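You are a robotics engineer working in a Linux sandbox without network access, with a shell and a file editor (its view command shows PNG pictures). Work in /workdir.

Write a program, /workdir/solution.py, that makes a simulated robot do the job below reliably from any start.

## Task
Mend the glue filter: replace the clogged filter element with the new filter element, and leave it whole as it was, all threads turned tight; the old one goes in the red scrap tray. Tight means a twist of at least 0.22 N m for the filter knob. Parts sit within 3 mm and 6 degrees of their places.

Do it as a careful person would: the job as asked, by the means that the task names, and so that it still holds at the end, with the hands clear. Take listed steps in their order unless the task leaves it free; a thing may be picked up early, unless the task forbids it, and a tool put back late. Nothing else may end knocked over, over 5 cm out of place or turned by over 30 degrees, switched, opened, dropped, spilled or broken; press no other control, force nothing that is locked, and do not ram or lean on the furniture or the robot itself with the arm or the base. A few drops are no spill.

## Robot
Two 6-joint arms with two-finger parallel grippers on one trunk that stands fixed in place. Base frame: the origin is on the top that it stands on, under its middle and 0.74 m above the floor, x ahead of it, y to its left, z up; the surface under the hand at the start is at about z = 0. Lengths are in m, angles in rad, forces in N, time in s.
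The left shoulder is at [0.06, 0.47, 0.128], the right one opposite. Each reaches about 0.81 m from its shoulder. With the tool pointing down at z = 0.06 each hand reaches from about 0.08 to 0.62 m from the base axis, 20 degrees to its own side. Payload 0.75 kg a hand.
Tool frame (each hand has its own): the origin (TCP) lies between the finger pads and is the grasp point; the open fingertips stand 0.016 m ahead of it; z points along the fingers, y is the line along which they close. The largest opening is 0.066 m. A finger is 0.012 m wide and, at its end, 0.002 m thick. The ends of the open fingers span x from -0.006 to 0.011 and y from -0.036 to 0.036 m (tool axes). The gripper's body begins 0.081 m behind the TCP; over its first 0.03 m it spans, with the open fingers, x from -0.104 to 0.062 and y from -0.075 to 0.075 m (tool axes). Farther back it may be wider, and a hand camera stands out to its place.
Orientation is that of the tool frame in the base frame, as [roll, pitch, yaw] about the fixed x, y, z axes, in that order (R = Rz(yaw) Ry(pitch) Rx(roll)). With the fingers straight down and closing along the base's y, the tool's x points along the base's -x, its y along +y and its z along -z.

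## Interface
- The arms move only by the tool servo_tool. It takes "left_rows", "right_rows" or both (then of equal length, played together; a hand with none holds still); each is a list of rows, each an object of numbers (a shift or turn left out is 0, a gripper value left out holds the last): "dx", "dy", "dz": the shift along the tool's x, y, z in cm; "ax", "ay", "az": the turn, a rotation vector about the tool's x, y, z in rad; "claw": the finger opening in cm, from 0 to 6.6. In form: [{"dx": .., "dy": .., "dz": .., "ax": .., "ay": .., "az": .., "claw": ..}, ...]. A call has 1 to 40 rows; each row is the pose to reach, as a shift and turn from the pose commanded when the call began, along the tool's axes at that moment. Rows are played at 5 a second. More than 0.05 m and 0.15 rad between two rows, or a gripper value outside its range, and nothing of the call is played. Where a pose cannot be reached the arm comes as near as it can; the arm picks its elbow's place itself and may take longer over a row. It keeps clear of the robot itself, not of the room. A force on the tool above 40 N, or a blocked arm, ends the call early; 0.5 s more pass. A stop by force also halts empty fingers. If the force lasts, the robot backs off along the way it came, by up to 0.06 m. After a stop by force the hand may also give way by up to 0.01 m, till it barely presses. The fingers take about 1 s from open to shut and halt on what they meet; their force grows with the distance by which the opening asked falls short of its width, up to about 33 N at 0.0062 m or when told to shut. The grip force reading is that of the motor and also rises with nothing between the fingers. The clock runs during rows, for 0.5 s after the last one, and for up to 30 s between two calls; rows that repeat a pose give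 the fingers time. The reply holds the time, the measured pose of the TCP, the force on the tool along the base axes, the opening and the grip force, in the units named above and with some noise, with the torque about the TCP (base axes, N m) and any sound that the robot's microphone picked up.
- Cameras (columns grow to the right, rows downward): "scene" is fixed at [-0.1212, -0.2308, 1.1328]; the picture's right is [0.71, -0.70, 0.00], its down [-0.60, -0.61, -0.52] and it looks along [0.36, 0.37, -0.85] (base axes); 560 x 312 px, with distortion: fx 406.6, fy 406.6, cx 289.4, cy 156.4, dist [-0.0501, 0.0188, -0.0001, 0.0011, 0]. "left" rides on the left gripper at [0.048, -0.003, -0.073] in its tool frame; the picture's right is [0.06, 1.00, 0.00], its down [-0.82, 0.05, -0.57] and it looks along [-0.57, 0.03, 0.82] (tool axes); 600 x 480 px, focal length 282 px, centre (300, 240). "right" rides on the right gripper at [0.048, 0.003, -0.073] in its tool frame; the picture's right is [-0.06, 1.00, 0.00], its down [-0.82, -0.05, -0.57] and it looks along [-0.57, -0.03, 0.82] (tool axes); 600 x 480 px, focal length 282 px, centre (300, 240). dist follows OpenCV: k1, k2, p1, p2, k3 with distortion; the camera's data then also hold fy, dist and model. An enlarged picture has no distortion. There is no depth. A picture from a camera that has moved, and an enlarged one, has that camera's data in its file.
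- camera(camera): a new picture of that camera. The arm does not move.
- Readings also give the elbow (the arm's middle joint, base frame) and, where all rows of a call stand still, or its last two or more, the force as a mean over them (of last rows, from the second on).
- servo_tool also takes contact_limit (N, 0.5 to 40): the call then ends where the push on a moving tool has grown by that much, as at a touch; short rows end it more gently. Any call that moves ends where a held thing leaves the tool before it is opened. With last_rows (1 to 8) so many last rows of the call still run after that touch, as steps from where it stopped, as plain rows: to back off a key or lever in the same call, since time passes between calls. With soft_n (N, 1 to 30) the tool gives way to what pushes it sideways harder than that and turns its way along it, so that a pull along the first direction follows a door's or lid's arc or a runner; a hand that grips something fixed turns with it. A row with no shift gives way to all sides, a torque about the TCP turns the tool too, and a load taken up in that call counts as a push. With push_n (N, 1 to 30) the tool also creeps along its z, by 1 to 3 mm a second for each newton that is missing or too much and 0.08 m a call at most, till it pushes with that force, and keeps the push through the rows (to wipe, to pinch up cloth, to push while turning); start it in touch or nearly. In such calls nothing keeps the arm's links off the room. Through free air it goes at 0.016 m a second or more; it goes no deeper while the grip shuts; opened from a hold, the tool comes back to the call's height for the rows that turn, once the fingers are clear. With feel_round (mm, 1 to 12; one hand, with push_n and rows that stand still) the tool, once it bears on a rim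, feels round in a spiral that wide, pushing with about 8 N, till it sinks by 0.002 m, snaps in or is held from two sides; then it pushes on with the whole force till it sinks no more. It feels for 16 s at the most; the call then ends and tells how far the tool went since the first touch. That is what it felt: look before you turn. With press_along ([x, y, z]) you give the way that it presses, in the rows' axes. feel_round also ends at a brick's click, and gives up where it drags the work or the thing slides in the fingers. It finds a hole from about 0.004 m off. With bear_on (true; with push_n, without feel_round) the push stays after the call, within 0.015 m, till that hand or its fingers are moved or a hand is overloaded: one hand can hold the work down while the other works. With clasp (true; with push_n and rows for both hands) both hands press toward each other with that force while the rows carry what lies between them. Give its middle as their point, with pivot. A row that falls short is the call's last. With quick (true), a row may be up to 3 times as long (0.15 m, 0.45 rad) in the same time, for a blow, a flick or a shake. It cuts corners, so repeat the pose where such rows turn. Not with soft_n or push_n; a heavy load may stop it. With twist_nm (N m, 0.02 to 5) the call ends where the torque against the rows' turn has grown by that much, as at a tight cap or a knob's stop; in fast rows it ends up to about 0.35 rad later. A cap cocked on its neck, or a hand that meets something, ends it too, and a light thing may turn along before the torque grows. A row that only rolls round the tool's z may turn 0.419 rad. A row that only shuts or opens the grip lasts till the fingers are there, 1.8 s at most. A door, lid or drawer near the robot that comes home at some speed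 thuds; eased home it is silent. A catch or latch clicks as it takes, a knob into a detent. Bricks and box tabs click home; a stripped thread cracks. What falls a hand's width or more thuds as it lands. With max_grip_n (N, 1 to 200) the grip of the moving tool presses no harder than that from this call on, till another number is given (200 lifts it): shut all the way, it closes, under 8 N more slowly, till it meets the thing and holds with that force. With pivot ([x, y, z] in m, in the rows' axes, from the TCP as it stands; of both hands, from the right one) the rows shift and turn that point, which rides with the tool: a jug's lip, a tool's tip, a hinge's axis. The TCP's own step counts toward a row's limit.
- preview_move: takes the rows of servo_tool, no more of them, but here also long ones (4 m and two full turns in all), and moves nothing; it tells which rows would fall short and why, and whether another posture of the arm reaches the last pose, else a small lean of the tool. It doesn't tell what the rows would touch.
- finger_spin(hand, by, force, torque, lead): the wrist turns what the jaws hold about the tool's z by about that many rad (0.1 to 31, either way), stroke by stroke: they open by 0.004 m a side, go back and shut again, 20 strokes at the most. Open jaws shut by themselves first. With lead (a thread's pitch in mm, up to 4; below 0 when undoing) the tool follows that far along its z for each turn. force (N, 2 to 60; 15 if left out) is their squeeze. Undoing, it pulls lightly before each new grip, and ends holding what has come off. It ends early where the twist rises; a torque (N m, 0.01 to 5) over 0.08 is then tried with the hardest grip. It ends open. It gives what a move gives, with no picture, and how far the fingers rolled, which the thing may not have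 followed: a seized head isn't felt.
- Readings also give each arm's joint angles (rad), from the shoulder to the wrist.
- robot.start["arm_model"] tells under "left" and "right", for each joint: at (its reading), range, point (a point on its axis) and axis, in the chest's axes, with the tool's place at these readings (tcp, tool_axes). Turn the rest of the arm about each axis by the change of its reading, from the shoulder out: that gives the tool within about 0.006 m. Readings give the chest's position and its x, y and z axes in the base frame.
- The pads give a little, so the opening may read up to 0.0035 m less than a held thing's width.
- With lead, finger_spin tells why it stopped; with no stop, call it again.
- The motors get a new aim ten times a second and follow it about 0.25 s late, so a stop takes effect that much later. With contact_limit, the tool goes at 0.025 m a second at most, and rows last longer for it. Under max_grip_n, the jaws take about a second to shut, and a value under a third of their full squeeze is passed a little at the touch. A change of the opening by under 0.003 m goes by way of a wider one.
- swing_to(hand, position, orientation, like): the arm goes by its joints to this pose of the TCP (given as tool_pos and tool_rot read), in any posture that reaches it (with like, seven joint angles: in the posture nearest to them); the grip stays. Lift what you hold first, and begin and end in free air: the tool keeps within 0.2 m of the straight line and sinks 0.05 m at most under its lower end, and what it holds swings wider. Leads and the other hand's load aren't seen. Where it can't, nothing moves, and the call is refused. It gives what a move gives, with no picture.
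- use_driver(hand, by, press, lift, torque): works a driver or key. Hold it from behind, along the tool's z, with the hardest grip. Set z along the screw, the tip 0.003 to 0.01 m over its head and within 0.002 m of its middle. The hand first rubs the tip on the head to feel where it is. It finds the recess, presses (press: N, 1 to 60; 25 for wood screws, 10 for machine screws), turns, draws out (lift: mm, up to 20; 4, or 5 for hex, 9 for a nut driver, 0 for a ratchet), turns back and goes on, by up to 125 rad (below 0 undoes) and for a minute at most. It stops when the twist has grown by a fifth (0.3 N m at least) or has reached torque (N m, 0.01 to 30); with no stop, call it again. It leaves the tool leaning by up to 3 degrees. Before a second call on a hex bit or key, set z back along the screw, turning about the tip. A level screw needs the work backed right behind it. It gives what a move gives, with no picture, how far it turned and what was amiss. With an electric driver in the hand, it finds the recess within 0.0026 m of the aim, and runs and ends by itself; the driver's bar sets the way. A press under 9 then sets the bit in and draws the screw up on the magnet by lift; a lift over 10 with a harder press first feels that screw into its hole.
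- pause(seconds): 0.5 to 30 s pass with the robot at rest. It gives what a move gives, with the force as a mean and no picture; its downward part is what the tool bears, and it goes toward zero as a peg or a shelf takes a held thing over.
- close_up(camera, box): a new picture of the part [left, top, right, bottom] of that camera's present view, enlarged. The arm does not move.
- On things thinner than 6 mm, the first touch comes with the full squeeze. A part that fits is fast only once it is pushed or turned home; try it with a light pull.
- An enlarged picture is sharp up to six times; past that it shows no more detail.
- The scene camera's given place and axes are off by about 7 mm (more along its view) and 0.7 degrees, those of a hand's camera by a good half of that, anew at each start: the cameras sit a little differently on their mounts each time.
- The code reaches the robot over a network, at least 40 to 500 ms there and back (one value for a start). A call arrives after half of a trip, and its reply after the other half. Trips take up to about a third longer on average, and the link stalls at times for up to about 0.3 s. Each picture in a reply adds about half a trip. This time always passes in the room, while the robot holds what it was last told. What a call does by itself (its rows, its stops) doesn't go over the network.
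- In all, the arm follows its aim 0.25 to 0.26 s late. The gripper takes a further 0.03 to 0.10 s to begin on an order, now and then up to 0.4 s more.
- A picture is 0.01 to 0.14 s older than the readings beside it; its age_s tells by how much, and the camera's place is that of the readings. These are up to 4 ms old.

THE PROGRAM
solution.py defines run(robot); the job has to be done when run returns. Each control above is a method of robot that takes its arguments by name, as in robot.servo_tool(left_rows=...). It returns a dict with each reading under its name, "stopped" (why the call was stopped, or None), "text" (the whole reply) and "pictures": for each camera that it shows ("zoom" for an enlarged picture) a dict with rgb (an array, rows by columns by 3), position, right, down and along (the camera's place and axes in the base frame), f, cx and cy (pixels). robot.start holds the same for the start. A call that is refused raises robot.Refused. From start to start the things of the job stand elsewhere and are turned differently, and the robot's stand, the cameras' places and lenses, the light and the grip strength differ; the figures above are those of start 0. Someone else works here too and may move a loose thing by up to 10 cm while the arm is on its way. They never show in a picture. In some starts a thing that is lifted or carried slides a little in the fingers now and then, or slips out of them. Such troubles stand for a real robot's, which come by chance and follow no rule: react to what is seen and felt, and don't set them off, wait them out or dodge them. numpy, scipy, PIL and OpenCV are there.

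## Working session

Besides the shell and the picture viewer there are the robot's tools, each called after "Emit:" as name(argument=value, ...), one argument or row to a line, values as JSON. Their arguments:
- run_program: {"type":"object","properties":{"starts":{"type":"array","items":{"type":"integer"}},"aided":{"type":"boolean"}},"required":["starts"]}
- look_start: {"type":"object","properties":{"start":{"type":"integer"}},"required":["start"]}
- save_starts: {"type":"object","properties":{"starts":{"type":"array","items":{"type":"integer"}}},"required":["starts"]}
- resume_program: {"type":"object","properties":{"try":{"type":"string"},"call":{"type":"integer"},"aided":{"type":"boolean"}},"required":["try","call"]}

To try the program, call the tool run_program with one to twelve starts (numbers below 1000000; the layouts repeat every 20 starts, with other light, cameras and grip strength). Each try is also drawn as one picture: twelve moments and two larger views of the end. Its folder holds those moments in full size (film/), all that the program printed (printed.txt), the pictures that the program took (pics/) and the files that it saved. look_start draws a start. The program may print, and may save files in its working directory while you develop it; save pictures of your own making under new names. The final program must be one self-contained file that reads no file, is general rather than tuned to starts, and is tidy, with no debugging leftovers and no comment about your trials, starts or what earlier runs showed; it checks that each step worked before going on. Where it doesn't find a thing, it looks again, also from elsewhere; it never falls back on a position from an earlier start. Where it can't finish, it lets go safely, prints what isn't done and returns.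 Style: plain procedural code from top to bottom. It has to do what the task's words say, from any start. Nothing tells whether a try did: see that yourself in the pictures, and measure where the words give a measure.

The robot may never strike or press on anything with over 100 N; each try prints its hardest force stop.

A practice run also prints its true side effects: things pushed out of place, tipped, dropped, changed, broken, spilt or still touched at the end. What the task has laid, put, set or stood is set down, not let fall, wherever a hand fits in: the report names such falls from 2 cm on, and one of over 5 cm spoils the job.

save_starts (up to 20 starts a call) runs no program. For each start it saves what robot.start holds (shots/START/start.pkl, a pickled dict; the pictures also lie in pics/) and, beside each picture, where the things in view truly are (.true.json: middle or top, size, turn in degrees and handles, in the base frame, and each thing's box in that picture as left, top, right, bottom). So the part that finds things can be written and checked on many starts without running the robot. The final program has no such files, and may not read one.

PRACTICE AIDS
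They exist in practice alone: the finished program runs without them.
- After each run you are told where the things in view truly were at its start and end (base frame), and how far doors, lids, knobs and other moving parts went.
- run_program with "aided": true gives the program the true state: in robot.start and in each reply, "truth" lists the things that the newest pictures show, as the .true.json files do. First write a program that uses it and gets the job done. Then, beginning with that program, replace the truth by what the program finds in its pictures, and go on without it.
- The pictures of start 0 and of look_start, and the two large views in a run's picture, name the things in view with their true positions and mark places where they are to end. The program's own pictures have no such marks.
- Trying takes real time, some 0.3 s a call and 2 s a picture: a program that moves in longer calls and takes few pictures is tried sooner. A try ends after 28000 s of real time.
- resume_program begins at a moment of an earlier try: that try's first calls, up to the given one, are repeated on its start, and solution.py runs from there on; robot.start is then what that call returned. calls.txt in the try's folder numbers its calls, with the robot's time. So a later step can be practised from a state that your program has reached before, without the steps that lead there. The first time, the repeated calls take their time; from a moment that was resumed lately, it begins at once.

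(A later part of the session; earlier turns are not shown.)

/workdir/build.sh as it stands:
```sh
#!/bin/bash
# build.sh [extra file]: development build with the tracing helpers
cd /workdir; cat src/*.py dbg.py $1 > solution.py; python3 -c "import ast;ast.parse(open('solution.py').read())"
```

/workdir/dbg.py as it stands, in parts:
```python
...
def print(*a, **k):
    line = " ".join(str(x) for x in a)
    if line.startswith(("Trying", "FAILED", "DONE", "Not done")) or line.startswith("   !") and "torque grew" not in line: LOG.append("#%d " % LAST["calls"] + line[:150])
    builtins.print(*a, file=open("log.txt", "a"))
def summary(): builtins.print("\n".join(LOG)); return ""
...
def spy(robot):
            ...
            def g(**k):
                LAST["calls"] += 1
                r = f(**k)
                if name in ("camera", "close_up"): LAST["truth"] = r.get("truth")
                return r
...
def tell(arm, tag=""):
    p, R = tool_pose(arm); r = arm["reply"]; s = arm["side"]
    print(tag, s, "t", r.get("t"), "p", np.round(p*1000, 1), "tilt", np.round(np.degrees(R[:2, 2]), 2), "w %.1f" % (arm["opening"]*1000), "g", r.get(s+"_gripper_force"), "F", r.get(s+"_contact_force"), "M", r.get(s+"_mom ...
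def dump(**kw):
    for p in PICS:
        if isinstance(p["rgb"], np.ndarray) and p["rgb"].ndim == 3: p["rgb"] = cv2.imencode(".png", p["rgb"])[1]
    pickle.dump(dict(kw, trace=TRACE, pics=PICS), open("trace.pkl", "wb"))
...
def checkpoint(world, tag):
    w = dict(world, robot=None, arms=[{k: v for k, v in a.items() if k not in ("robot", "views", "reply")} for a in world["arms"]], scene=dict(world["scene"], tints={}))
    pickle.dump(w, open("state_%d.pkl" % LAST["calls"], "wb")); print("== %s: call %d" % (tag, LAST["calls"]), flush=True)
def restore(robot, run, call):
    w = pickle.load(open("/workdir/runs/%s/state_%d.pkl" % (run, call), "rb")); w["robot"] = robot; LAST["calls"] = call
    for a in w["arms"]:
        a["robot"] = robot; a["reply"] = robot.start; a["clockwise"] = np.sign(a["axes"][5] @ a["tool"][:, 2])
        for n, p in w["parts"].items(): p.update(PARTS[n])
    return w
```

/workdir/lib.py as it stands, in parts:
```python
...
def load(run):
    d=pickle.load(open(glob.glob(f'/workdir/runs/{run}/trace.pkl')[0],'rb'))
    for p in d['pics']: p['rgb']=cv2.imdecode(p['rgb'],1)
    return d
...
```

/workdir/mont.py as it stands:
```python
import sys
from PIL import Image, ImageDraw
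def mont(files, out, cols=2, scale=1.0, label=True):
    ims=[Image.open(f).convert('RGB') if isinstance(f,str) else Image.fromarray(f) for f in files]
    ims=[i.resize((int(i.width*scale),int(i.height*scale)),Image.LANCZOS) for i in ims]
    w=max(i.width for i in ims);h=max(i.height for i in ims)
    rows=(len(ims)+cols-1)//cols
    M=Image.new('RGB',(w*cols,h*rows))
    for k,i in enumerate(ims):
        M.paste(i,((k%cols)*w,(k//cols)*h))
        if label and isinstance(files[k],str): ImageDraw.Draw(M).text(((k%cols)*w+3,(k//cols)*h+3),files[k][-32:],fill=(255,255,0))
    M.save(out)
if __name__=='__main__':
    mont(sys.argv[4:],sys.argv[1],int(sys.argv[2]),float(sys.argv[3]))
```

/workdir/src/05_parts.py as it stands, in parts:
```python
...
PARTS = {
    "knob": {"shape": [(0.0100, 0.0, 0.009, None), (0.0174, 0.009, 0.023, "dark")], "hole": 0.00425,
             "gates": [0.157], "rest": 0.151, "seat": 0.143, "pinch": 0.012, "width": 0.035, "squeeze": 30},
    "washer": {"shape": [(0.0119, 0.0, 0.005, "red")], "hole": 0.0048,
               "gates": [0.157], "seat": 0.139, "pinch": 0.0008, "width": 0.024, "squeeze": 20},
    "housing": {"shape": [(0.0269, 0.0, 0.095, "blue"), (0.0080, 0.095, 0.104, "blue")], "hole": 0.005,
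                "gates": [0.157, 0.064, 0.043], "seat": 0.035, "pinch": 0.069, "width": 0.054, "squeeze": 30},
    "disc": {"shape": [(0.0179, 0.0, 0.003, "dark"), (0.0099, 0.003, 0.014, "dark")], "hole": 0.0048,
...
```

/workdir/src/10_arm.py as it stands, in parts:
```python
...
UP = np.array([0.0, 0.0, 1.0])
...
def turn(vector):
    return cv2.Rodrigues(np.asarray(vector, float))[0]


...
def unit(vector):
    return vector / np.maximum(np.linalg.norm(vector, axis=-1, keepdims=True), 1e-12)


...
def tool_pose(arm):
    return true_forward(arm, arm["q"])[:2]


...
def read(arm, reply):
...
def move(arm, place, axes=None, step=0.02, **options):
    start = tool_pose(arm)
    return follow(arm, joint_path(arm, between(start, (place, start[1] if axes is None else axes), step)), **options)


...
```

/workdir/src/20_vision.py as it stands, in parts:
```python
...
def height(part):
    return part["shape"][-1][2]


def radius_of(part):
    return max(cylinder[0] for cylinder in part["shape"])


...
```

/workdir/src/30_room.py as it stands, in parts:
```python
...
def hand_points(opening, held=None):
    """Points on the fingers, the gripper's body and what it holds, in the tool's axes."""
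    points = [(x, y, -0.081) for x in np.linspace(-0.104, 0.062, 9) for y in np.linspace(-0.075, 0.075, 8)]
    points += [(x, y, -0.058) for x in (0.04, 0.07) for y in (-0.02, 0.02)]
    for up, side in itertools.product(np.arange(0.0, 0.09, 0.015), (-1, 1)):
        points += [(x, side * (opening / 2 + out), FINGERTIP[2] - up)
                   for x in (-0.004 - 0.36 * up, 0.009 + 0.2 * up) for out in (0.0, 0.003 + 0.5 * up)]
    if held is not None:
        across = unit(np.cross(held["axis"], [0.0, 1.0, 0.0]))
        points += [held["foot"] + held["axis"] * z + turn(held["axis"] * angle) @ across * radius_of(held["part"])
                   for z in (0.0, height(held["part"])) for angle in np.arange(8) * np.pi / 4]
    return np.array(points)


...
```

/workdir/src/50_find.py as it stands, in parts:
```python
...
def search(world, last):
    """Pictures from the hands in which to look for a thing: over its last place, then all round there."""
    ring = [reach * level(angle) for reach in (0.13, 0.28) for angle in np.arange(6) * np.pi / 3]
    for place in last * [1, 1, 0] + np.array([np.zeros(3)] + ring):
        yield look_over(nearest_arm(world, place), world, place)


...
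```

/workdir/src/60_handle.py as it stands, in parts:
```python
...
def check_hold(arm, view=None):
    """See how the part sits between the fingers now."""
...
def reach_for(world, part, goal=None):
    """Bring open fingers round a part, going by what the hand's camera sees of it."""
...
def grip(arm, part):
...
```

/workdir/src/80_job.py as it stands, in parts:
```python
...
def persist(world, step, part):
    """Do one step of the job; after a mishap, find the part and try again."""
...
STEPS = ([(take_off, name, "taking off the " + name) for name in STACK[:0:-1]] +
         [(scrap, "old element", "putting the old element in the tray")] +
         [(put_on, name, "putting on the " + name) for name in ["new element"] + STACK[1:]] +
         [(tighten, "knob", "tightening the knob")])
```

```bash
cd /workdir; for s in 5 10 15; do echo "--- $s"; grep -B9 -A6 "held thing left" runs/026_start$s/log.txt | head -22| cut -c1-200; done; echo; for s in 2 4 5 6 7 9 10 15 17; do echo "--- $s"; grep -E "see .* held" runs/026_start$s/log.txt | python3 -c "
import sys,re,numpy as np
for l in sys.stdin:
    m=re.search(r'moved \[(.*?)\] tilt \[(.*?)\]',l); mv=np.array(m.group(1).split(),float); t=np.array(m.group(2).split(),float)
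    if np.abs(mv).max()>2 or np.abs(t).max()>4: print(l[:180].rstrip())
"; grep -E "stock" runs/026_start$s/log.txt | awk '$NF>15'; done
```

```text
--- 5
  see #149 washer on table foot [ 83.6 265.5   0.4] moved [0.2 0.3 0.4] tilt [-0.  0.] share 0.98 TRUE [0.083, 0.269, 0.003] foot [0.0, 0.005] tilt 0
== 1 taking off the washer: call 149
  see #151 housing on rod foot [98.4 25.8 35.2] moved [ 0.2 -0.2  0.2] tilt [-0. -0.] share 0.84 TRUE [0.102, 0.03, 0.087] foot [0.035, 0.139] tilt 0
   hover left t 346.9 miss [-0.8 -1.5 69.3] deg [0.3 0.2 0.1] F [0.8, -4.6, 2.2]
   down left t 352.9 miss [-0.6  0.5 -1.2] deg [ 0.2  0.  -0.3] F [0.4, 1.3, -1.1]
   settled left t 352.9 miss [-0.6  0.5 -1.2] deg [ 0.2  0.  -0.3] F [0.4, 1.3, -1.1]
grip left t 354.8 p [ 97.7  23.4 118.5] tilt [0.05 0.18] w 53.1 g 33.1 F [-0.4, -3.4, 1.6] M [0.21, 0.15, -0.01] 
  see #154 housing held foot [98.2 26.1 35. ] moved [-0.   0.1 -0. ] tilt [ 0.1 -0. ] share 0.76 TRUE [0.102, 0.03, 0.087] foot [0.035, 0.139] tilt 0
  hold [ 2.4  0.6 83.6] [0.2 0.1]
   ! left 359.7 stopped in row 15 (left hand): the held thing left the tool; the commanded pose is now the measured one []
Trying again: the housing did not come up with the fingers
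  see #160 housing missing foot [99.3 26.3 30.5] moved [  1.    0.3 -65.5] tilt [-1.7  0.1] share 0.20 TRUE [0.1, 0.03, 0.118] foot [0.061, 0.175] tilt 10
  stock new element 0.75 [216. 108.  -0.] 3.6
  stock new element 0.57 [216. 108.  -0.] 0.5
  stock new element 0.62 [216. 108.  -0.] 0.3
  stock new element 0.7 [215. 108.  -0.] 1.0
--- 10
  see #123 washer on table foot [ 96.8 261.6   0.6] moved [-0.2 -0.2  0.6] tilt [-0.  0.] share 1.00 TRUE [0.097, 0.261, 0.003] foot [0.0, 0.005] tilt 0
== 1 taking off the washer: call 123
  see #125 housing on rod foot [148.7  17.9  34.7] moved [ 0.3 -2.6 -0.3] tilt [-0.2  1.5] share 0.74 TRUE [0.148, 0.02, 0.087] foot [0.035, 0.139] tilt 0
   hover left t 302.9 miss [ 0.6 -1.5 72.4] deg [-0.2 -0.1 -0.1] F [0.4, -4.9, 2.0]
   down left t 308.5 miss [0.4 1.6 1.7] deg [-0.   0.1 -0.1] F [-0.2, 0.8, -0.5]
   settled left t 310.9 miss [0.9 0.6 1. ] deg [-0.2  0.2  0. ] F [0.4, -2.4, 0.8]
grip left t 312.5 p [149.8  18.2 120.8] tilt [-0.18 -0.2 ] w 52.6 g 27.6 F [-0.4, -1.4, 1.1] M [0.13, -0.02, 0.02] 
  see #129 housing held foot [148.4  20.7  35. ] moved [ 0.1  0.3 -0. ] tilt [ 0.2 -0.1] share 0.63 TRUE [0.149, 0.02, 0.087] foot [0.035, 0.139] tilt 0
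  hold [ 3.  -0.6 85.9] [-0.3 -0.1]
   ! left 316.3 stopped in row 13 (left hand): the held thing left the tool; the commanded pose is now the measured one []
Trying again: the housing did not come up with the fingers
  see #135 housing missing foot [149.2  19.9  35.2] moved [  0.8  -0.6 -60.8] tilt [-0.2  0.7] share 0.81 TRUE [0.149, 0.021, 0.087] foot [0.035, 0.139] tilt 0
  see #137 housing on rod foot [149.3  20.4  35.1] moved [ 1.  -0.1 -0.1] tilt [-0.2  0.4] share 0.81 TRUE [0.149, 0.021, 0.087] foot [0.035, 0.139] tilt 0
   hover left t 325.8 miss [ 0.6  0.9 71.9] deg [-0.1  0.  -0.1] F [0.6, -3.0, 1.2]
   down left t 331.4 miss [ 0.6 -1.4  0.7] deg [-0.   0.  -0.1] F [1.2, -3.1, 0.5]
   settled left t 333.7 miss [-0.3  0.8 -1.2] deg [0.5 0.1 0.1] F [0.4, 2.3, -1.8]
--- 15
== 1 taking off the washer: call 123
  see #125 housing on rod foot [135.5  13.6  35.1] moved [-0.3 -0.3  0.1] tilt [0.2 0.3] share 0.76 TRUE [0.148, 0.02, 0.087] foot [0.035, 0.139] tilt 0
   hover left t 322.8 miss [ 0.3  0.6 72.3] deg [-0.  -0.2  0.2] F [0.5, 3.8, -2.0]
   down left t 328.8 miss [ 0.6 -0.7 -0.9] deg [ 0.2 -0.2 -0. ] F [0.0, -3.6, 1.2]
   settled left t 328.8 miss [ 0.6 -0.7 -0.9] deg [ 0.2 -0.2 -0. ] F [0.0, -3.6, 1.2]
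grip left t 330.6 p [136.5  10.5 118.9] tilt [0.03 0.24] w 52.5 g 27.5 F [1.3, -4.0, -0.2] M [0.09, -0.04, 0.03] 
  see #128 housing held foot [136.4  14.4  35.1] moved [0.6 0.4 0.1] tilt [0.1 0. ] share 0.71 TRUE [0.149, 0.02, 0.087] foot [0.035, 0.139] tilt 0
  hold [ 3.5  0.4 83.8] [0.2 0.2]
lifted left t 336.4 p [136.1  10.6 246.3] tilt [-0.01  0.59] w 52.8 g 27.8 F [-1.0, 3.4, -4.8] M [-0.09, -0.07, 0.0] 
   ! left 339.2 stopped in row 8 (left hand): the held thing left the tool; the commanded pose is now the measured one []
Trying again: the left arm was stopped on its way: stopped in row 8 (left hand): the held thing left the tool; the commanded pose is now the measured one
  stock new element 0.58 [ 271. -328.   -0.] 7.4
  stock washer 0.89 [ 90. 233.   0.] 0.4
  stock knob 0.85 [103. 184.  -0.] 0.5
  stock new element 0.6 [ 271. -326.   -0.] 1.5
  stock new element 0.56 [ 270. -327.   -0.] 0.9
  stock knob 0.69 [ 94. 181.  -0.] 9.4

--- 2
--- 4
--- 5
--- 6
  stock new element 0.6 [120. -44.   0.] 89.9
--- 7
  see #247 housing held foot [248.5 140.4   0.3] moved [-1.2  2.3  0.3] tilt [ 0.1 -0.1] share 0.57 TRUE [0.254, 0.144, 0.052] foot [0.0, 0.104] tilt 0
--- 9
--- 10
  see #197 new element held foot [  52.8 -165.3    0.3] moved [-2.4 -1.   0.3] tilt [ 0.  -0.4] share 0.96 TRUE [0.052, -0.165, 0.03] foot [0.0, 0.06] tilt 0
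--- 15
--- 17
  see #103 knob held foot [ 140.7 -231.5  120.5] moved [2.4 0.6 0.4] tilt [-2.   0.9] share 0.80 TRUE [0.129, -0.226, 0.132] foot [0.12, 0.144] tilt 1
  see #116 washer held foot [ 190.3 -196.5  117.4] moved [ 0.2  0.2 -2.9] tilt [-2.2 -2.6] share 0.88 TRUE [0.177, -0.19, 0.121] foot [0.118, 0.124] tilt 2
```

View /workdir/runs/026_start15/film.png

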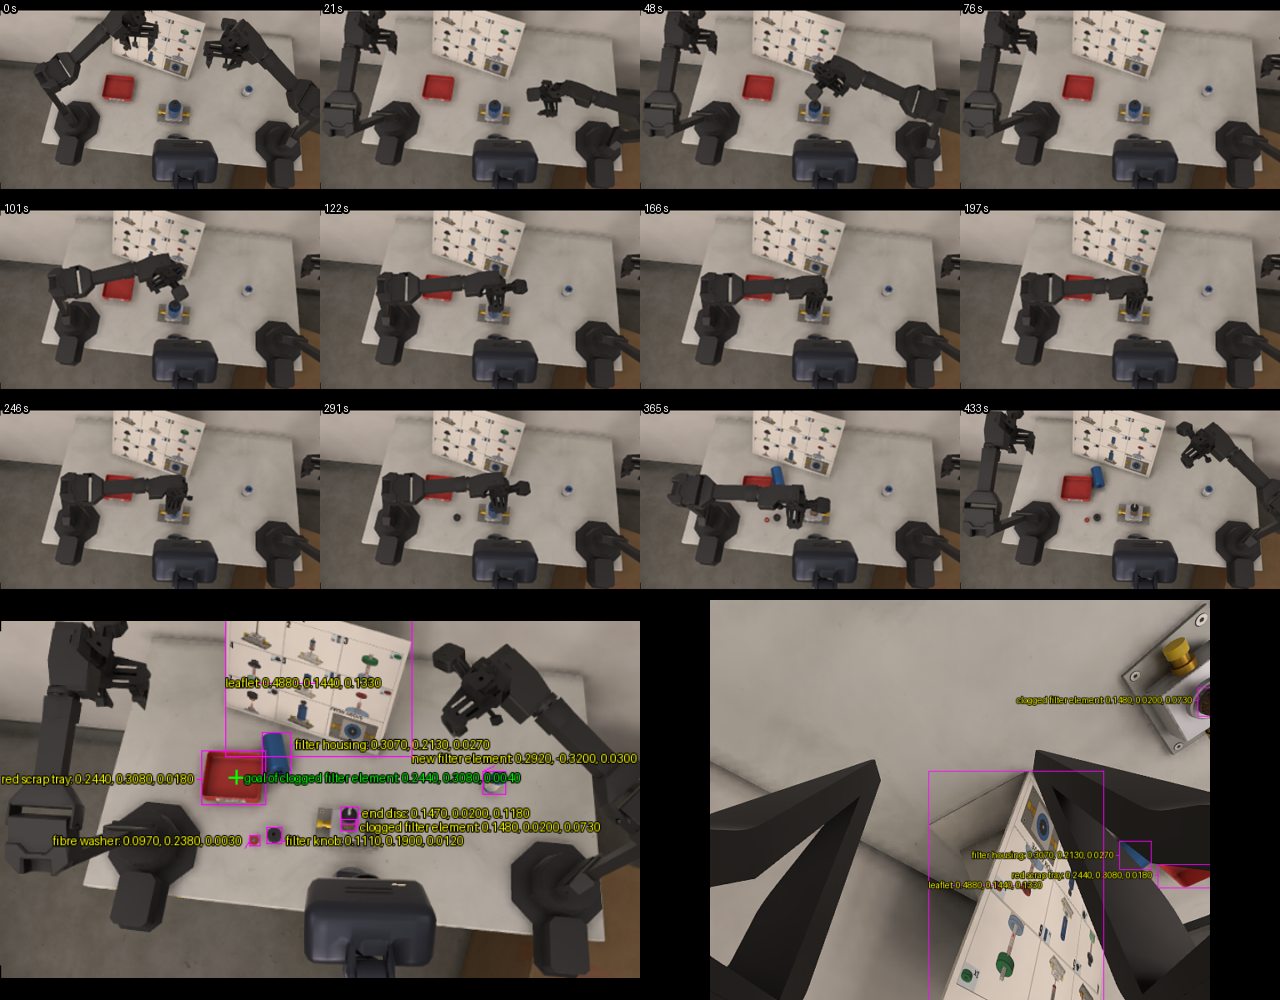

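```bash
cd /workdir; for r in 025_start1 025_start3 025_start5 026_start2 026_start4 026_start5 026_start6 026_start7 026_start9 026_start10 026_start15 026_start17; do f=runs/$r/log.txt; [ -f $f ] || f=runs/$r/printed.txt; python3 - $f <<'EOF'
import sys,re,numpy as np
prev=None; out=[]; name=None; g=[]
for l in open(sys.argv[1]):
    if l.startswith('grip'): prev=None; g.append(float(re.search(r' g ([\d.]+)',l).group(1)))
    m=re.match(r'  see #(\d+) (.*) held',l)
    if m: 
        if m.group(2)!=name: prev=None
        name=m.group(2); call=m.group(1)
    m=re.match(r'  hold \[(.*?)\] \[(.*?)\]',l)
    if m:
        h=np.r_[np.array(m.group(1).split(),float),np.array(m.group(2).split(),float)]
        if prev is not None and (np.abs(h-prev)[:3].max()>1.3 or np.abs(h-prev)[3:].max()>2.5): out.append('%s#%s %s'%(name,call,np.round(h-prev,1)))
        prev=h
print(sys.argv[1][5:16],'gmax',max(g),out)
EOF
done; cat runs/026_start5/calls.txt | sed -n 150,158p | cut -c1-200; python3 mont.py v/a.png 3 1.0 $(ls runs/026_start5/film/*.png | tail -3) $(ls runs/026_start5/pics/*.png | grep -v 000_ | sed -n '30,32p')
```

```text
025_start1/ gmax 33.6 ['disc#148 [-1.   0.1  1.3  0.2 -0.2]', 'new element#212 [ 2.6  0.   0.2 -2.7  0.2]', 'washer#310 [-0.2  0.   2.1  1.5  0.1]']
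025_start3/ gmax 33.7 ['washer#111 [-1.1  0.   2.1  1.1 -0.7]', 'housing#124 [ 0.1 -1.4  0.   0.2  0.1]', 'gasket#208 [ 0.2  0.2  0.4 -2.6  0.1]']
025_start5/ gmax 33.0 []
026_start2/ gmax 33.2 []
026_start4/ gmax 29.9 ['washer#118 [-0.4 -0.1  1.3  1.6 -0.6]']
026_start5/ gmax 33.1 ['washer#144 [-0.5  0.   1.3  1.9 -0.2]']
026_start6/ gmax 33.5 ['disc#139 [-0.2  0.2  1.3  0.9  0. ]', 'gasket#153 [0.1 0.2 1.3 0.9 0.4]']
026_start7/ gmax 33.2 []
026_start9/ gmax 32.8 ['washer#144 [-0.3 -0.2  1.4  2.4 -0.1]', 'old element#200 [-0.2 -0.3 -1.8  1.2  0.3]']
026_start10 gmax 28.6 []
026_start15 gmax 27.5 ['washer#118 [-0.4 -0.1  1.1  2.8 -0.3]']
026_start17 gmax 28.5 ['knob#103 [-1.3 -2.1 -0.4 -0.4  2. ]', 'washer#116 [-0.3 -0.1  2.9  3.3  0.8]']
150 346.9 s servo_tool
151 347.3 s close_up
152 352.9 s servo_tool
153 354.8 s servo_tool
154 355.3 s close_up
155 359.7 s servo_tool
156 360.8 s swing_to
157 362.8 s servo_tool
158 364.8 s servo_tool
```

View /workdir/v/a.png

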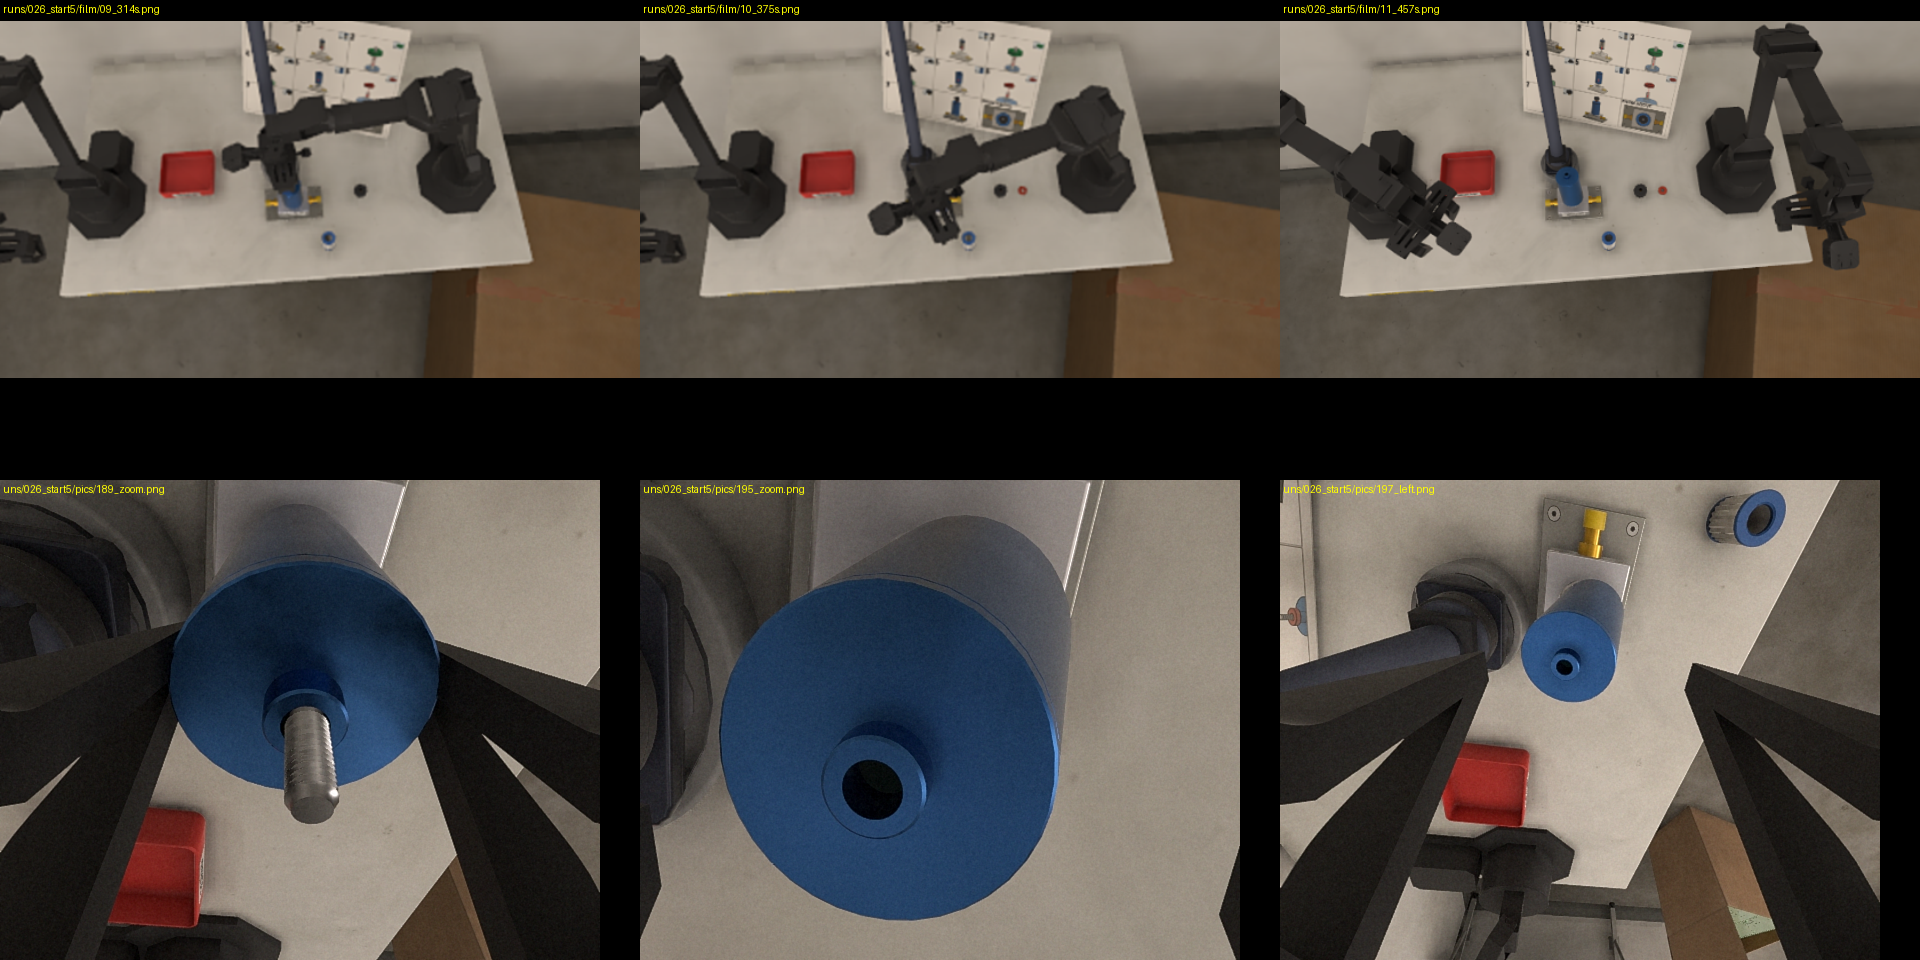

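```bash
cd /workdir; sed -i 's/"seat": 0.035, "pinch": 0.069/"seat": 0.035, "pinch": 0.038/' src/05_parts.py
cat > e4.py <<'EOF'

def run(robot):
    spy(robot)
    world = restore(robot, *RESUME)
    try:
        for k, (step, name, words) in list(enumerate(STEPS))[FROM:TO]:
            persist(world, step, world["parts"][name]); checkpoint(world, "%d %s" % (k, words))
        print("DONE")
    except RuntimeError as e:
        print("FAILED", e)
    finally: dump(site=world["site"], arms={a["side"]: {k: v for k, v in a.items() if k not in ("robot", "views", "reply")} for a in world["arms"]})
    summary()
EOF
cat > res.sh <<'EOF'
#!/bin/bash
# res.sh run call from to [file]
cd /workdir; (echo "RESUME = ('$1', $2); FROM, TO = $3, $4"; cat ${5:-e4.py}) > /tmp/e.py; ./build.sh /tmp/e.py
EOF
chmod +x res.sh; ./res.sh 026_start15 123 2 3
```

```text
(no output)
```

Emit:
resume_program(
  try="026_start15",
  call=123,
  aided=true,
)

```text
start 15: the program ran to its end; ended at 379 s after 27 calls; force stops 0; side effects: ft bowl is still touched; picture: runs/027_start15/film.png
truly, at the start (base frame, m): new filter element middle [0.292, -0.32, 0.03], turned -49.0 degrees; filter housing middle [0.148, 0.02, 0.087], turned -90.0 degrees; filter knob middle [0.148, 0.02, 0.155], turned -90.0 degrees; red scrap tray top [0.248, 0.3, 0.004], turned -90.0 degrees; leaflet middle [0.48, 0.144, 0.133], turned -105.0 degrees; red scrap tray middle [0.248, 0.3, 0.018], turned -90.0 degrees
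truly, at the end (base frame, m): new filter element middle [0.292, -0.32, 0.03], turned -49.0 degrees; element gasket middle [0.148, 0.02, 0.107], turned -90.0 degrees; end disc middle [0.148, 0.02, 0.118], turned -90.0 degrees; filter housing middle [0.274, 0.109, 0.146], turned -93.0 degrees; fibre washer middle [0.097, 0.238, 0.003], turned -94.0 degrees; filter knob middle [0.111, 0.19, 0.012], turned -171.0 degrees; clogged filter element middle [0.148, 0.02, 0.073], turned -90.0 degrees; red scrap tray top [0.248, 0.3, 0.004], turned -90.0 degrees; leaflet middle [0.48, 0.144, 0.133], turned -105.0 degrees; red scrap tray middle [0.248, 0.3, 0.018], turned -90.0 degrees
#130    ! left 341.2 stopped in row 10 (left hand): the arm was blocked; the commanded pose is now the measured one []
#131 Trying again: the left arm was stopped on its way: stopped in row 10 (left hand): the arm was blocked; the commanded pose is now the measured one
#134 Trying again: the housing is not seen between the fingers
#137 Trying again: the housing is not seen between the fingers
#140 Trying again: the housing is not seen between the fingers
#143 Trying again: the housing is not seen between the fingers
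#146 Trying again: the housing is not seen between the fingers
#149 Trying again: the housing is not seen between the fingers
#150 FAILED it went wrong too often
```

```bash
cd /workdir; cut -c1-200 runs/027_start15/log.txt | head -40; python3 mont.py v/a.png 3 1.0 $(ls runs/027_start15/pics/*.png | grep -v 000_ | tail -6)
```

```text
  see #125 housing on rod foot [135.   12.7  35.1] moved [-0.8 -1.2  0.1] tilt [0.4 0.8] share 0.72 TRUE [0.148, 0.02, 0.087] foot [0.035, 0.139] tilt 0
   hover left t 322.8 miss [  0.6  -0.2 102. ] deg [ 0.2 -0.1  0. ] F [0.8, -5.2, 1.3]
   down left t 330.0 miss [-0.5 -0.2  1.3] deg [ 0.2 -0.1  0.1] F [-0.2, 2.3, -0.8]
   settled left t 330.0 miss [-0.5 -0.2  1.3] deg [ 0.2 -0.1  0.1] F [-0.2, 2.3, -0.8]
grip left t 331.9 p [135.7  10.9  90.2] tilt [0.08 0.13] w 52.5 g 28.0 F [0.3, -2.7, 1.5] M [0.25, -0.01, 0.0] 
  see #128 housing held foot [135.7  13.7  35.2] moved [-0.  -0.2  0.2] tilt [0.2 0.1] share 0.78 TRUE [0.148, 0.02, 0.087] foot [0.035, 0.139] tilt 0
  hold [ 2.7  0.4 55. ] [0.2 0.3]
lifted left t 337.8 p [134.8  11.3 218.1] tilt [0.04 0.48] w 52.5 g 28.0 F [0.4, 0.0, -2.5] M [-0.01, -0.03, -0.02] 
   ! left 341.2 stopped in row 10 (left hand): the arm was blocked; the commanded pose is now the measured one []
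Trying again: the left arm was stopped on its way: stopped in row 10 (left hand): the arm was blocked; the commanded pose is now the measured one
  see #134 housing held foot [255.8 119.5 114.3] moved [-4.   8.4 -4.1] tilt [ 2.3 -1.5] share 0.07 TRUE [0.273, 0.108, 0.144] foot [0.087, 0.202] tilt 53
Trying again: the housing is not seen between the fingers
  see #137 housing held foot [255.  119.3 117. ] moved [-4.1  7.9 -0.8] tilt [ 1.8 -1.5] share 0.05 TRUE [0.272, 0.109, 0.144] foot [0.086, 0.201] tilt 53
Trying again: the housing is not seen between the fingers
  see #140 housing held foot [257.3 118.9 112.2] moved [-3.8  7.4 -6.3] tilt [ 0.6 -0.1] share 0.06 TRUE [0.274, 0.109, 0.144] foot [0.087, 0.202] tilt 53
Trying again: the housing is not seen between the fingers
  see #143 housing held foot [255.1 119.9 114.1] moved [-5.6  8.1 -4.9] tilt [ 4.5 -1.2] share 0.07 TRUE [0.274, 0.109, 0.145] foot [0.087, 0.202] tilt 53
Trying again: the housing is not seen between the fingers
  see #146 housing held foot [256.9 119.8 114.7] moved [-3.7  8.3 -5. ] tilt [ 3.1 -1.1] share 0.07 TRUE [0.274, 0.109, 0.145] foot [0.088, 0.203] tilt 53
Trying again: the housing is not seen between the fingers
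  see #149 housing held foot [257.1 118.7 114.8] moved [-3.8  6.7 -5.2] tilt [-0.   0.1] share 0.05 TRUE [0.274, 0.109, 0.146] foot [0.088, 0.203] tilt 53
Trying again: the housing is not seen between the fingers
FAILED it went wrong too often
```

View /workdir/v/a.png

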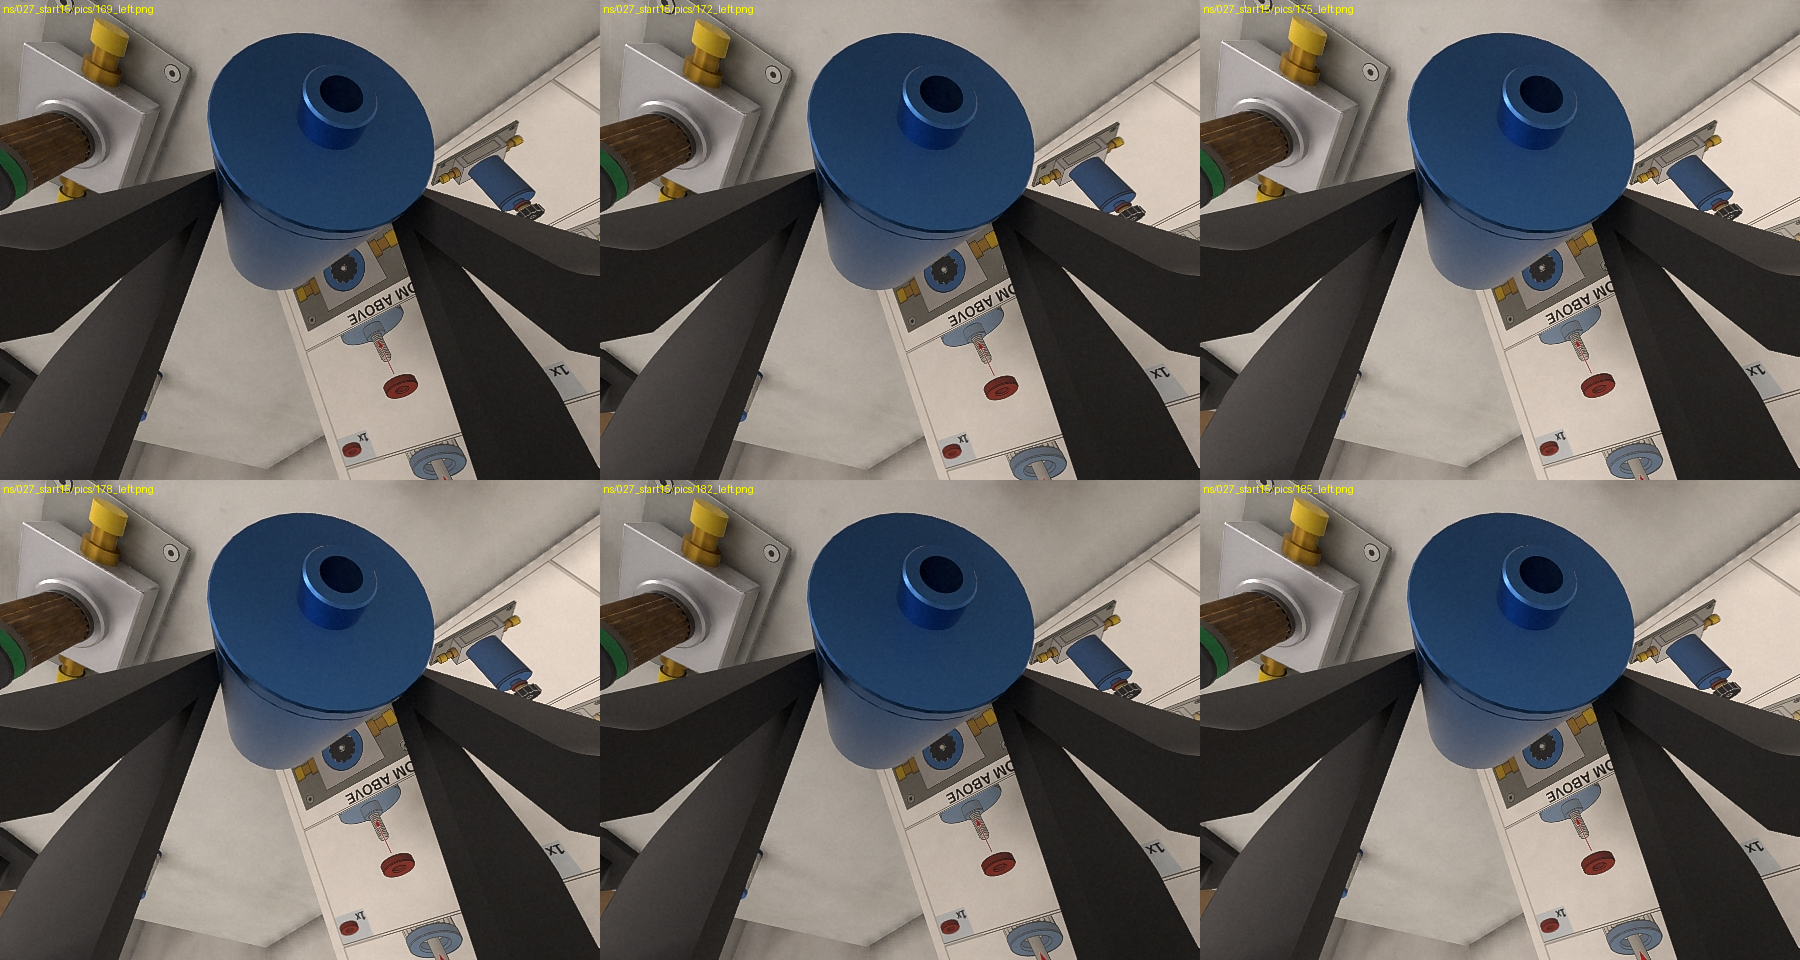

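```bash
cd /workdir; python3 - <<'EOF'
from lib import *
import builtins; print=builtins.print
for run in ('027_start15','026_start15'):
    d=load(run)
    for t in d['trace']:
        if t['tag']=='play' and 330<t['t']<346: print(run,t['t'],np.round(t['pose'][0]*1000),t['w'],t['g'],t['F'],t['M'],np.round(t['aim']-t['q'],3),(t['stopped'] or '')[:50])
EOF
rm -f log.txt
```

```text
027_start15 331.9 [136.  11.  90.] 0.0525 28.0 [0.3, -2.7, 1.5] [0.25, -0.01, 0.0] [ 0.    -0.024 -0.002  0.001 -0.005 -0.002] 
027_start15 337.8 [135.  11. 218.] 0.0525 28.0 [0.4, 0.0, -2.5] [-0.01, -0.03, -0.02] [ 0.    -0.024 -0.011 -0.    -0.     0.001] 
027_start15 341.2 [159.  65. 198.] 0.0554 20.8 [-4.1, 5.7, -2.4] [-0.18, 0.19, -0.14] [-0.232 -0.017  0.064 -0.074 -0.063  0.055] stopped in row 10 (left hand): the arm was blocked
027_start15 344.9 [158.  65. 225.] 0.0535 22.9 [-0.9, 3.1, -4.6] [-0.12, -0.03, -0.03] [ 0.002 -0.021 -0.01   0.003  0.001  0.003] 
026_start15 330.6 [137.  11. 119.] 0.0525 27.5 [1.3, -4.0, -0.2] [0.09, -0.04, 0.03] [ 0.002 -0.028 -0.003  0.001 -0.002  0.002] 
026_start15 336.4 [136.  11. 246.] 0.0528 27.8 [-1.0, 3.4, -4.8] [-0.09, -0.07, 0.0] [ 0.001 -0.024 -0.013 -0.     0.002  0.   ] 
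026_start15 339.2 [198.  59. 240.] 0.0007 0.1 [-1.9, 4.3, -3.5] [-0.06, -0.1, -0.01] [-0.182 -0.094  0.221 -0.    -0.151 -0.003] stopped in row 8 (left hand): the held thing left 
026_start15 342.3 [197.  58. 241.] 0.066 0.0 [1.4, -1.8, 0.8] [0.08, 0.13, -0.04] [-0.002 -0.024 -0.     0.003 -0.005  0.   ] 
026_start15 344.3 [197.  58. 242.] 0.066 0.1 [1.7, -2.1, 1.9] [0.13, 0.05, -0.01] [ 0.001 -0.017 -0.008 -0.001  0.002  0.   ] 
```

```bash
cd /workdir; python3 - <<'EOF'
from lib import *
import builtins; print=builtins.print
for run,t0,t1 in (('026_start5',352,363),('026_start10',310,320)):
    d=load(run)
    for t in d['trace']:
        if t['tag']=='play' and t0<t['t']<t1: print(run,t['t'],np.round(t['pose'][0]*1000,1),np.round(np.degrees(t['pose'][1][:2,2]),1),t['w'],t['g'],t['F'],t['M'],np.round(t['aim']-t['q'],3),(t['stopped'] or '')[:50])
EOF
rm -f log.txt
cat > e5.py <<'EOF'

def run(robot):
    spy(robot)
    PARTS["housing"]["pinch"] = 0.069
    world = restore(robot, *RESUME)
    part = world["parts"]["housing"]
    arm = reach_for(world, part); grip(arm, part); check_hold(arm)
    place, axes = tool_pose(arm)
    for z in (0.03, 0.06, 0.07, 0.08, 0.09, 0.10, 0.115, 0.13):
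        ok = move(arm, place + z * UP, axes, step=0.008, free=False)
        tell(arm, "z %.3f" % z)
        if not ok: break
        check_hold(arm)
    builtins.print(open("log.txt").read()[-2400:])
EOF
./res.sh 026_start5 149 2 3 e5.py
```

```text
026_start5 352.9 [ 97.9  23.7 118.6] [-0.   0.2] 0.0659 0.1 [0.4, 1.3, -1.1] [-0.11, -0.08, 0.03] [ 0.001 -0.023 -0.009 -0.    -0.001  0.007] 
026_start5 354.8 [ 97.7  23.4 118.5] [0.  0.2] 0.0531 33.1 [-0.4, -3.4, 1.6] [0.21, 0.15, -0.01] [ 0.    -0.023 -0.008  0.001 -0.001  0.002] 
026_start5 359.7 [ 98.   23.7 220.9] [0. 0.] 0.0 22.9 [0.3, -3.3, 2.3] [0.13, -0.04, -0.03] [ 0.003 -0.002 -0.129 -0.     0.104  0.003] stopped in row 15 (left hand): the held thing left
026_start5 362.8 [ 97.5  24.  220.8] [0.2 0.1] 0.0659 0.0 [0.1, 1.1, -1.1] [-0.04, 0.05, 0.0] [ 0.001 -0.02  -0.007  0.002 -0.003  0.001] 
026_start10 310.9 [149.8  18.3 120.8] [-0.2 -0.2] 0.0656 0.1 [0.4, -2.4, 0.8] [0.08, 0.02, 0.0] [ 0.002 -0.022 -0.006  0.001 -0.003  0.003] 
026_start10 312.5 [149.8  18.2 120.8] [-0.2 -0.2] 0.0526 27.6 [-0.4, -1.4, 1.1] [0.13, -0.02, 0.02] [ 0.002 -0.022 -0.005  0.001 -0.003  0.003] 
026_start10 316.3 [150.7  18.2 202.6] [-0.2 -0.4] 0.0 19.7 [-0.5, -3.7, 1.6] [0.11, 0.02, 0.0] [ 0.002  0.008 -0.218  0.001  0.183  0.002] stopped in row 13 (left hand): the held thing left
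026_start10 319.0 [150.7  18.1 202.7] [-0.2 -0.4] 0.0659 0.1 [0.5, -0.7, -0.5] [0.02, -0.03, 0.01] [-0.001 -0.024 -0.006  0.002 -0.001  0.   ] 
```

Emit:
resume_program(
  try="026_start5",
  call=149,
  aided=true,
)

```text
start 5: the program ran to its end; ended at 366 s after 11 calls; force stops 0; side effects: none; picture: runs/028_start5/film.png
truly, at the start (base frame, m): new filter element middle [0.218, 0.114, 0.03], turned 170.0 degrees; filter housing middle [0.102, 0.03, 0.087], turned 90.0 degrees; filter knob middle [0.102, 0.03, 0.155], turned 90.0 degrees; red scrap tray top [0.002, -0.25, 0.004], turned 90.0 degrees; red scrap tray middle [0.002, -0.25, 0.018], turned 90.0 degrees
truly, at the end (base frame, m): new filter element middle [0.218, 0.114, 0.03], turned 170.0 degrees; filter housing middle [0.103, 0.03, 0.087], turned 67.0 degrees; fibre washer middle [0.083, 0.269, 0.003], turned 91.0 degrees; filter knob middle [0.084, 0.208, 0.012], turned -58.0 degrees; red scrap tray top [0.002, -0.25, 0.004], turned 90.0 degrees; red scrap tray middle [0.002, -0.25, 0.018], turned 90.0 degrees; leaflet middle [-0.223, 0.127, 0.133], turned 73.0 degrees
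  see #151 housing on rod foot [98.4 26.  35.3] moved [ 0.1 -0.   0.3] tilt [ 0. -0.] share 0.83 TRUE [0.102, 0.03, 0.087] foot [0.035, 0.139] tilt 0
   hover left t 346.9 miss [-1.  -1.  70.5] deg [0.1 0.1 0.1] F [0.1, -4.1, 1.9]
   down left t 352.9 miss [-0.5  0.5 -1.2] deg [ 0.2 -0.  -0.1] F [-0.2, 0.8, -1.3]
   settled left t 352.9 miss [-0.5  0.5 -1.2] deg [ 0.2 -0.  -0.1] F [-0.2, 0.8, -1.3]
grip left t 354.8 p [ 97.6  23.7 118.8] tilt [-0.06  0.16] w 53.1 g 32.7 F [-0.6, 1.2, -0.4] M [-0.17, -0.03, -0.02] 
  see #154 housing held foot [97.7 26.1 35.2] moved [-0.6  0.1  0.2] tilt [ 0.1 -0. ] share 0.76 TRUE [0.101, 0.03, 0.087] foot [0.035, 0.139] tilt 0
  hold [ 2.2  0.4 83.6] [0.1 0.1]
z 0.030 left t 358.1 p [ 98.   23.4 145.8] tilt [-0.06  0.57] w 53.1 g 32.8 F [0.6, -3.4, -1.5] M [0.06, 0.07, 0.04] 
  see #156 housing held foot [98.4 26.5 62.1] moved [ 0.3  0.1 -0.2] tilt [-0.  -0.4] share 0.87 TRUE [0.102, 0.03, 0.114] foot [0.062, 0.166] tilt 0
  hold [ 2.3  0.7 83.8] [ 0.1 -0.1]
z 0.060 left t 361.7 p [ 98.1  22.8 176.3] tilt [-0.02  0.47] w 53.1 g 32.7 F [0.2, -4.4, -0.9] M [0.0, 0.08, -0.03] 
  see #158 housing held foot [98.7 25.8 92.4] moved [ 0.2  0.  -0.1] tilt [-0.  -0.3] share 0.86 TRUE [0.102, 0.029, 0.144] foot [0.092, 0.196] tilt 0
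  hold [ 2.3  0.9 84. ] [ 0.2 -0.1]
   ! left 364.8 stopped in row 6 (left hand): the held thing left the tool; the commanded pose is now the measured one []
z 0.070 left t 366.1 p [ 97.   23.6 190.2] tilt [-0.07 -0.06] w 0.0 g 25.8 F [0.4, -1.6, 1.6] M [0.12, 0.06, 0.0]
```

```bash
cd /workdir; python3 - <<'EOF'
s=open('src/30_room.py').read()
old=s[s.index("    if held is not None:"):s.index("    return np.array(points)")]
new='''    if held is not None:
        across = unit(np.cross(held["axis"], [0.0, 1.0, 0.0])) * radius_of(held["part"])
        disc = [np.zeros(3)] + [turn(held["axis"] * angle) @ across for angle in np.arange(12) * np.pi / 6]
        points += [held["foot"] + held["axis"] * z + spot for z in np.linspace(0, height(held["part"]), 4) for spot in disc]
'''
s=s.replace(old,new)
open('src/30_room.py','w').write(s)
EOF
./res.sh 026_start5 149 2 3
```

```text
(no output)
```

Emit:
resume_program(
  try="026_start5",
  call=149,
  aided=true,
)

```text
start 5: the program ran to its end; ended at 384 s after 14 calls; force stops 0; side effects: none; picture: runs/029_start5/film.png
truly, at the start (base frame, m): new filter element middle [0.218, 0.114, 0.03], turned 170.0 degrees; filter housing middle [0.102, 0.03, 0.087], turned 90.0 degrees; filter knob middle [0.102, 0.03, 0.155], turned 90.0 degrees; red scrap tray top [0.002, -0.25, 0.004], turned 90.0 degrees; red scrap tray middle [0.002, -0.25, 0.018], turned 90.0 degrees
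truly, at the end (base frame, m): new filter element middle [0.218, 0.114, 0.03], turned 170.0 degrees; end disc middle [0.102, 0.03, 0.118], turned 90.0 degrees; filter housing middle [0.216, 0.281, 0.052], turned 124.0 degrees; filter knob middle [0.084, 0.208, 0.012], turned -58.0 degrees; clogged filter element middle [0.102, 0.03, 0.073], turned 90.0 degrees; red scrap tray top [0.002, -0.25, 0.004], turned 90.0 degrees; red scrap tray middle [0.002, -0.25, 0.018], turned 90.0 degrees
#163 DONE
```

```bash
cd /workdir; cut -c1-200 runs/029_start5/log.txt | head -40; ./res.sh 026_start10 123 2 3
```

```text
  see #151 housing on rod foot [98.2 25.9 35.3] moved [-0.1 -0.1  0.3] tilt [-0.  -0.1] share 0.86 TRUE [0.102, 0.03, 0.087] foot [0.035, 0.139] tilt 0
   hover left t 346.8 miss [ -1.7  -0.3 101. ] deg [ 0.2 -0.1  0.1] F [0.3, -0.6, -0.9]
   down left t 354.2 miss [-1.5  1.2 -1.4] deg [ 0.3 -0.  -0.1] F [0.2, 3.4, -2.0]
   settled left t 356.7 miss [-0.9 -0.4  0.8] deg [-0.1  0.1  0.1] F [-0.7, 0.8, -1.0]
grip left t 358.6 p [98.  22.8 89.7] tilt [-0.07 -0.13] w 53.1 g 32.8 F [0.0, 1.2, -0.3] M [0.02, -0.04, 0.01] 
  see #155 housing held foot [97.9 26.  35.4] moved [-0.4  0.1  0.4] tilt [0.2 0. ] share 0.86 TRUE [0.102, 0.03, 0.087] foot [0.035, 0.139] tilt 0
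  hold [ 3.4  0.2 54.3] [-0.1  0.1]
lifted left t 364.6 p [ 99.1  22.9 216.8] tilt [-0.05  0.3 ] w 53.1 g 33.0 F [0.5, 0.6, -2.9] M [0.09, 0.01, -0.02] 
  see #158 housing held foot [233.2 252.4 118.6] moved [0.1 0.5 0.1] tilt [-0.1 -0.2] share 0.89 TRUE [0.233, 0.258, 0.17] foot [0.118, 0.222] tilt 0
  hold [ 3.7  0.6 54.2] [-0. -0.]
  bare 1075 1581 0
   set down left t 377.0 miss [ 0.8 -0.2  0.4] deg [0.  0.  0.6] F [0.0, -0.1, 6.2]
  see #163 housing on table foot [216.7 274.9   0.2] moved [ 0.8 -0.9  0.2] tilt [-0.3  0.3] share 0.83 TRUE [0.216, 0.281, 0.052] foot [0.0, 0.104] tilt 0
== 2 taking off the housing: call 163
DONE
```

Emit:
resume_program(
  try="026_start10",
  call=123,
  aided=true,
)

```text
start 10: the program ran to its end; ended at 405 s after 39 calls; force stops 0; side effects: none; picture: runs/030_start10/film.png
truly, at the start (base frame, m): new filter element middle [0.054, -0.165, 0.03], turned -135.0 degrees; filter housing middle [0.148, 0.02, 0.087], turned -90.0 degrees; filter knob middle [0.148, 0.02, 0.155], turned -90.0 degrees; red scrap tray top [0.248, 0.3, 0.004], turned -90.0 degrees; red scrap tray middle [0.248, 0.3, 0.018], turned -90.0 degrees; leaflet middle [0.398, -0.048, 0.133], turned -97.0 degrees
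truly, at the end (base frame, m): new filter element middle [0.054, -0.165, 0.03], turned -135.0 degrees; filter housing middle [0.154, 0.024, 0.115], turned -88.0 degrees; filter knob middle [0.107, 0.202, 0.012], turned -171.0 degrees; clogged filter element middle [0.147, 0.02, 0.073], turned -100.0 degrees; red scrap tray top [0.248, 0.3, 0.004], turned -90.0 degrees; leaflet middle [0.398, -0.048, 0.133], turned -97.0 degrees; red scrap tray middle [0.248, 0.3, 0.018], turned -90.0 degrees
#130    ! left 318.9 stopped in row 6 (left hand): the held thing left the tool; the commanded pose is now the measured one []
#131 Trying again: the left arm was stopped on its way: stopped in row 6 (left hand): the held thing left the tool; the commanded pose is now the measured 
#162 FAILED the housing is nowhere to be seen
```

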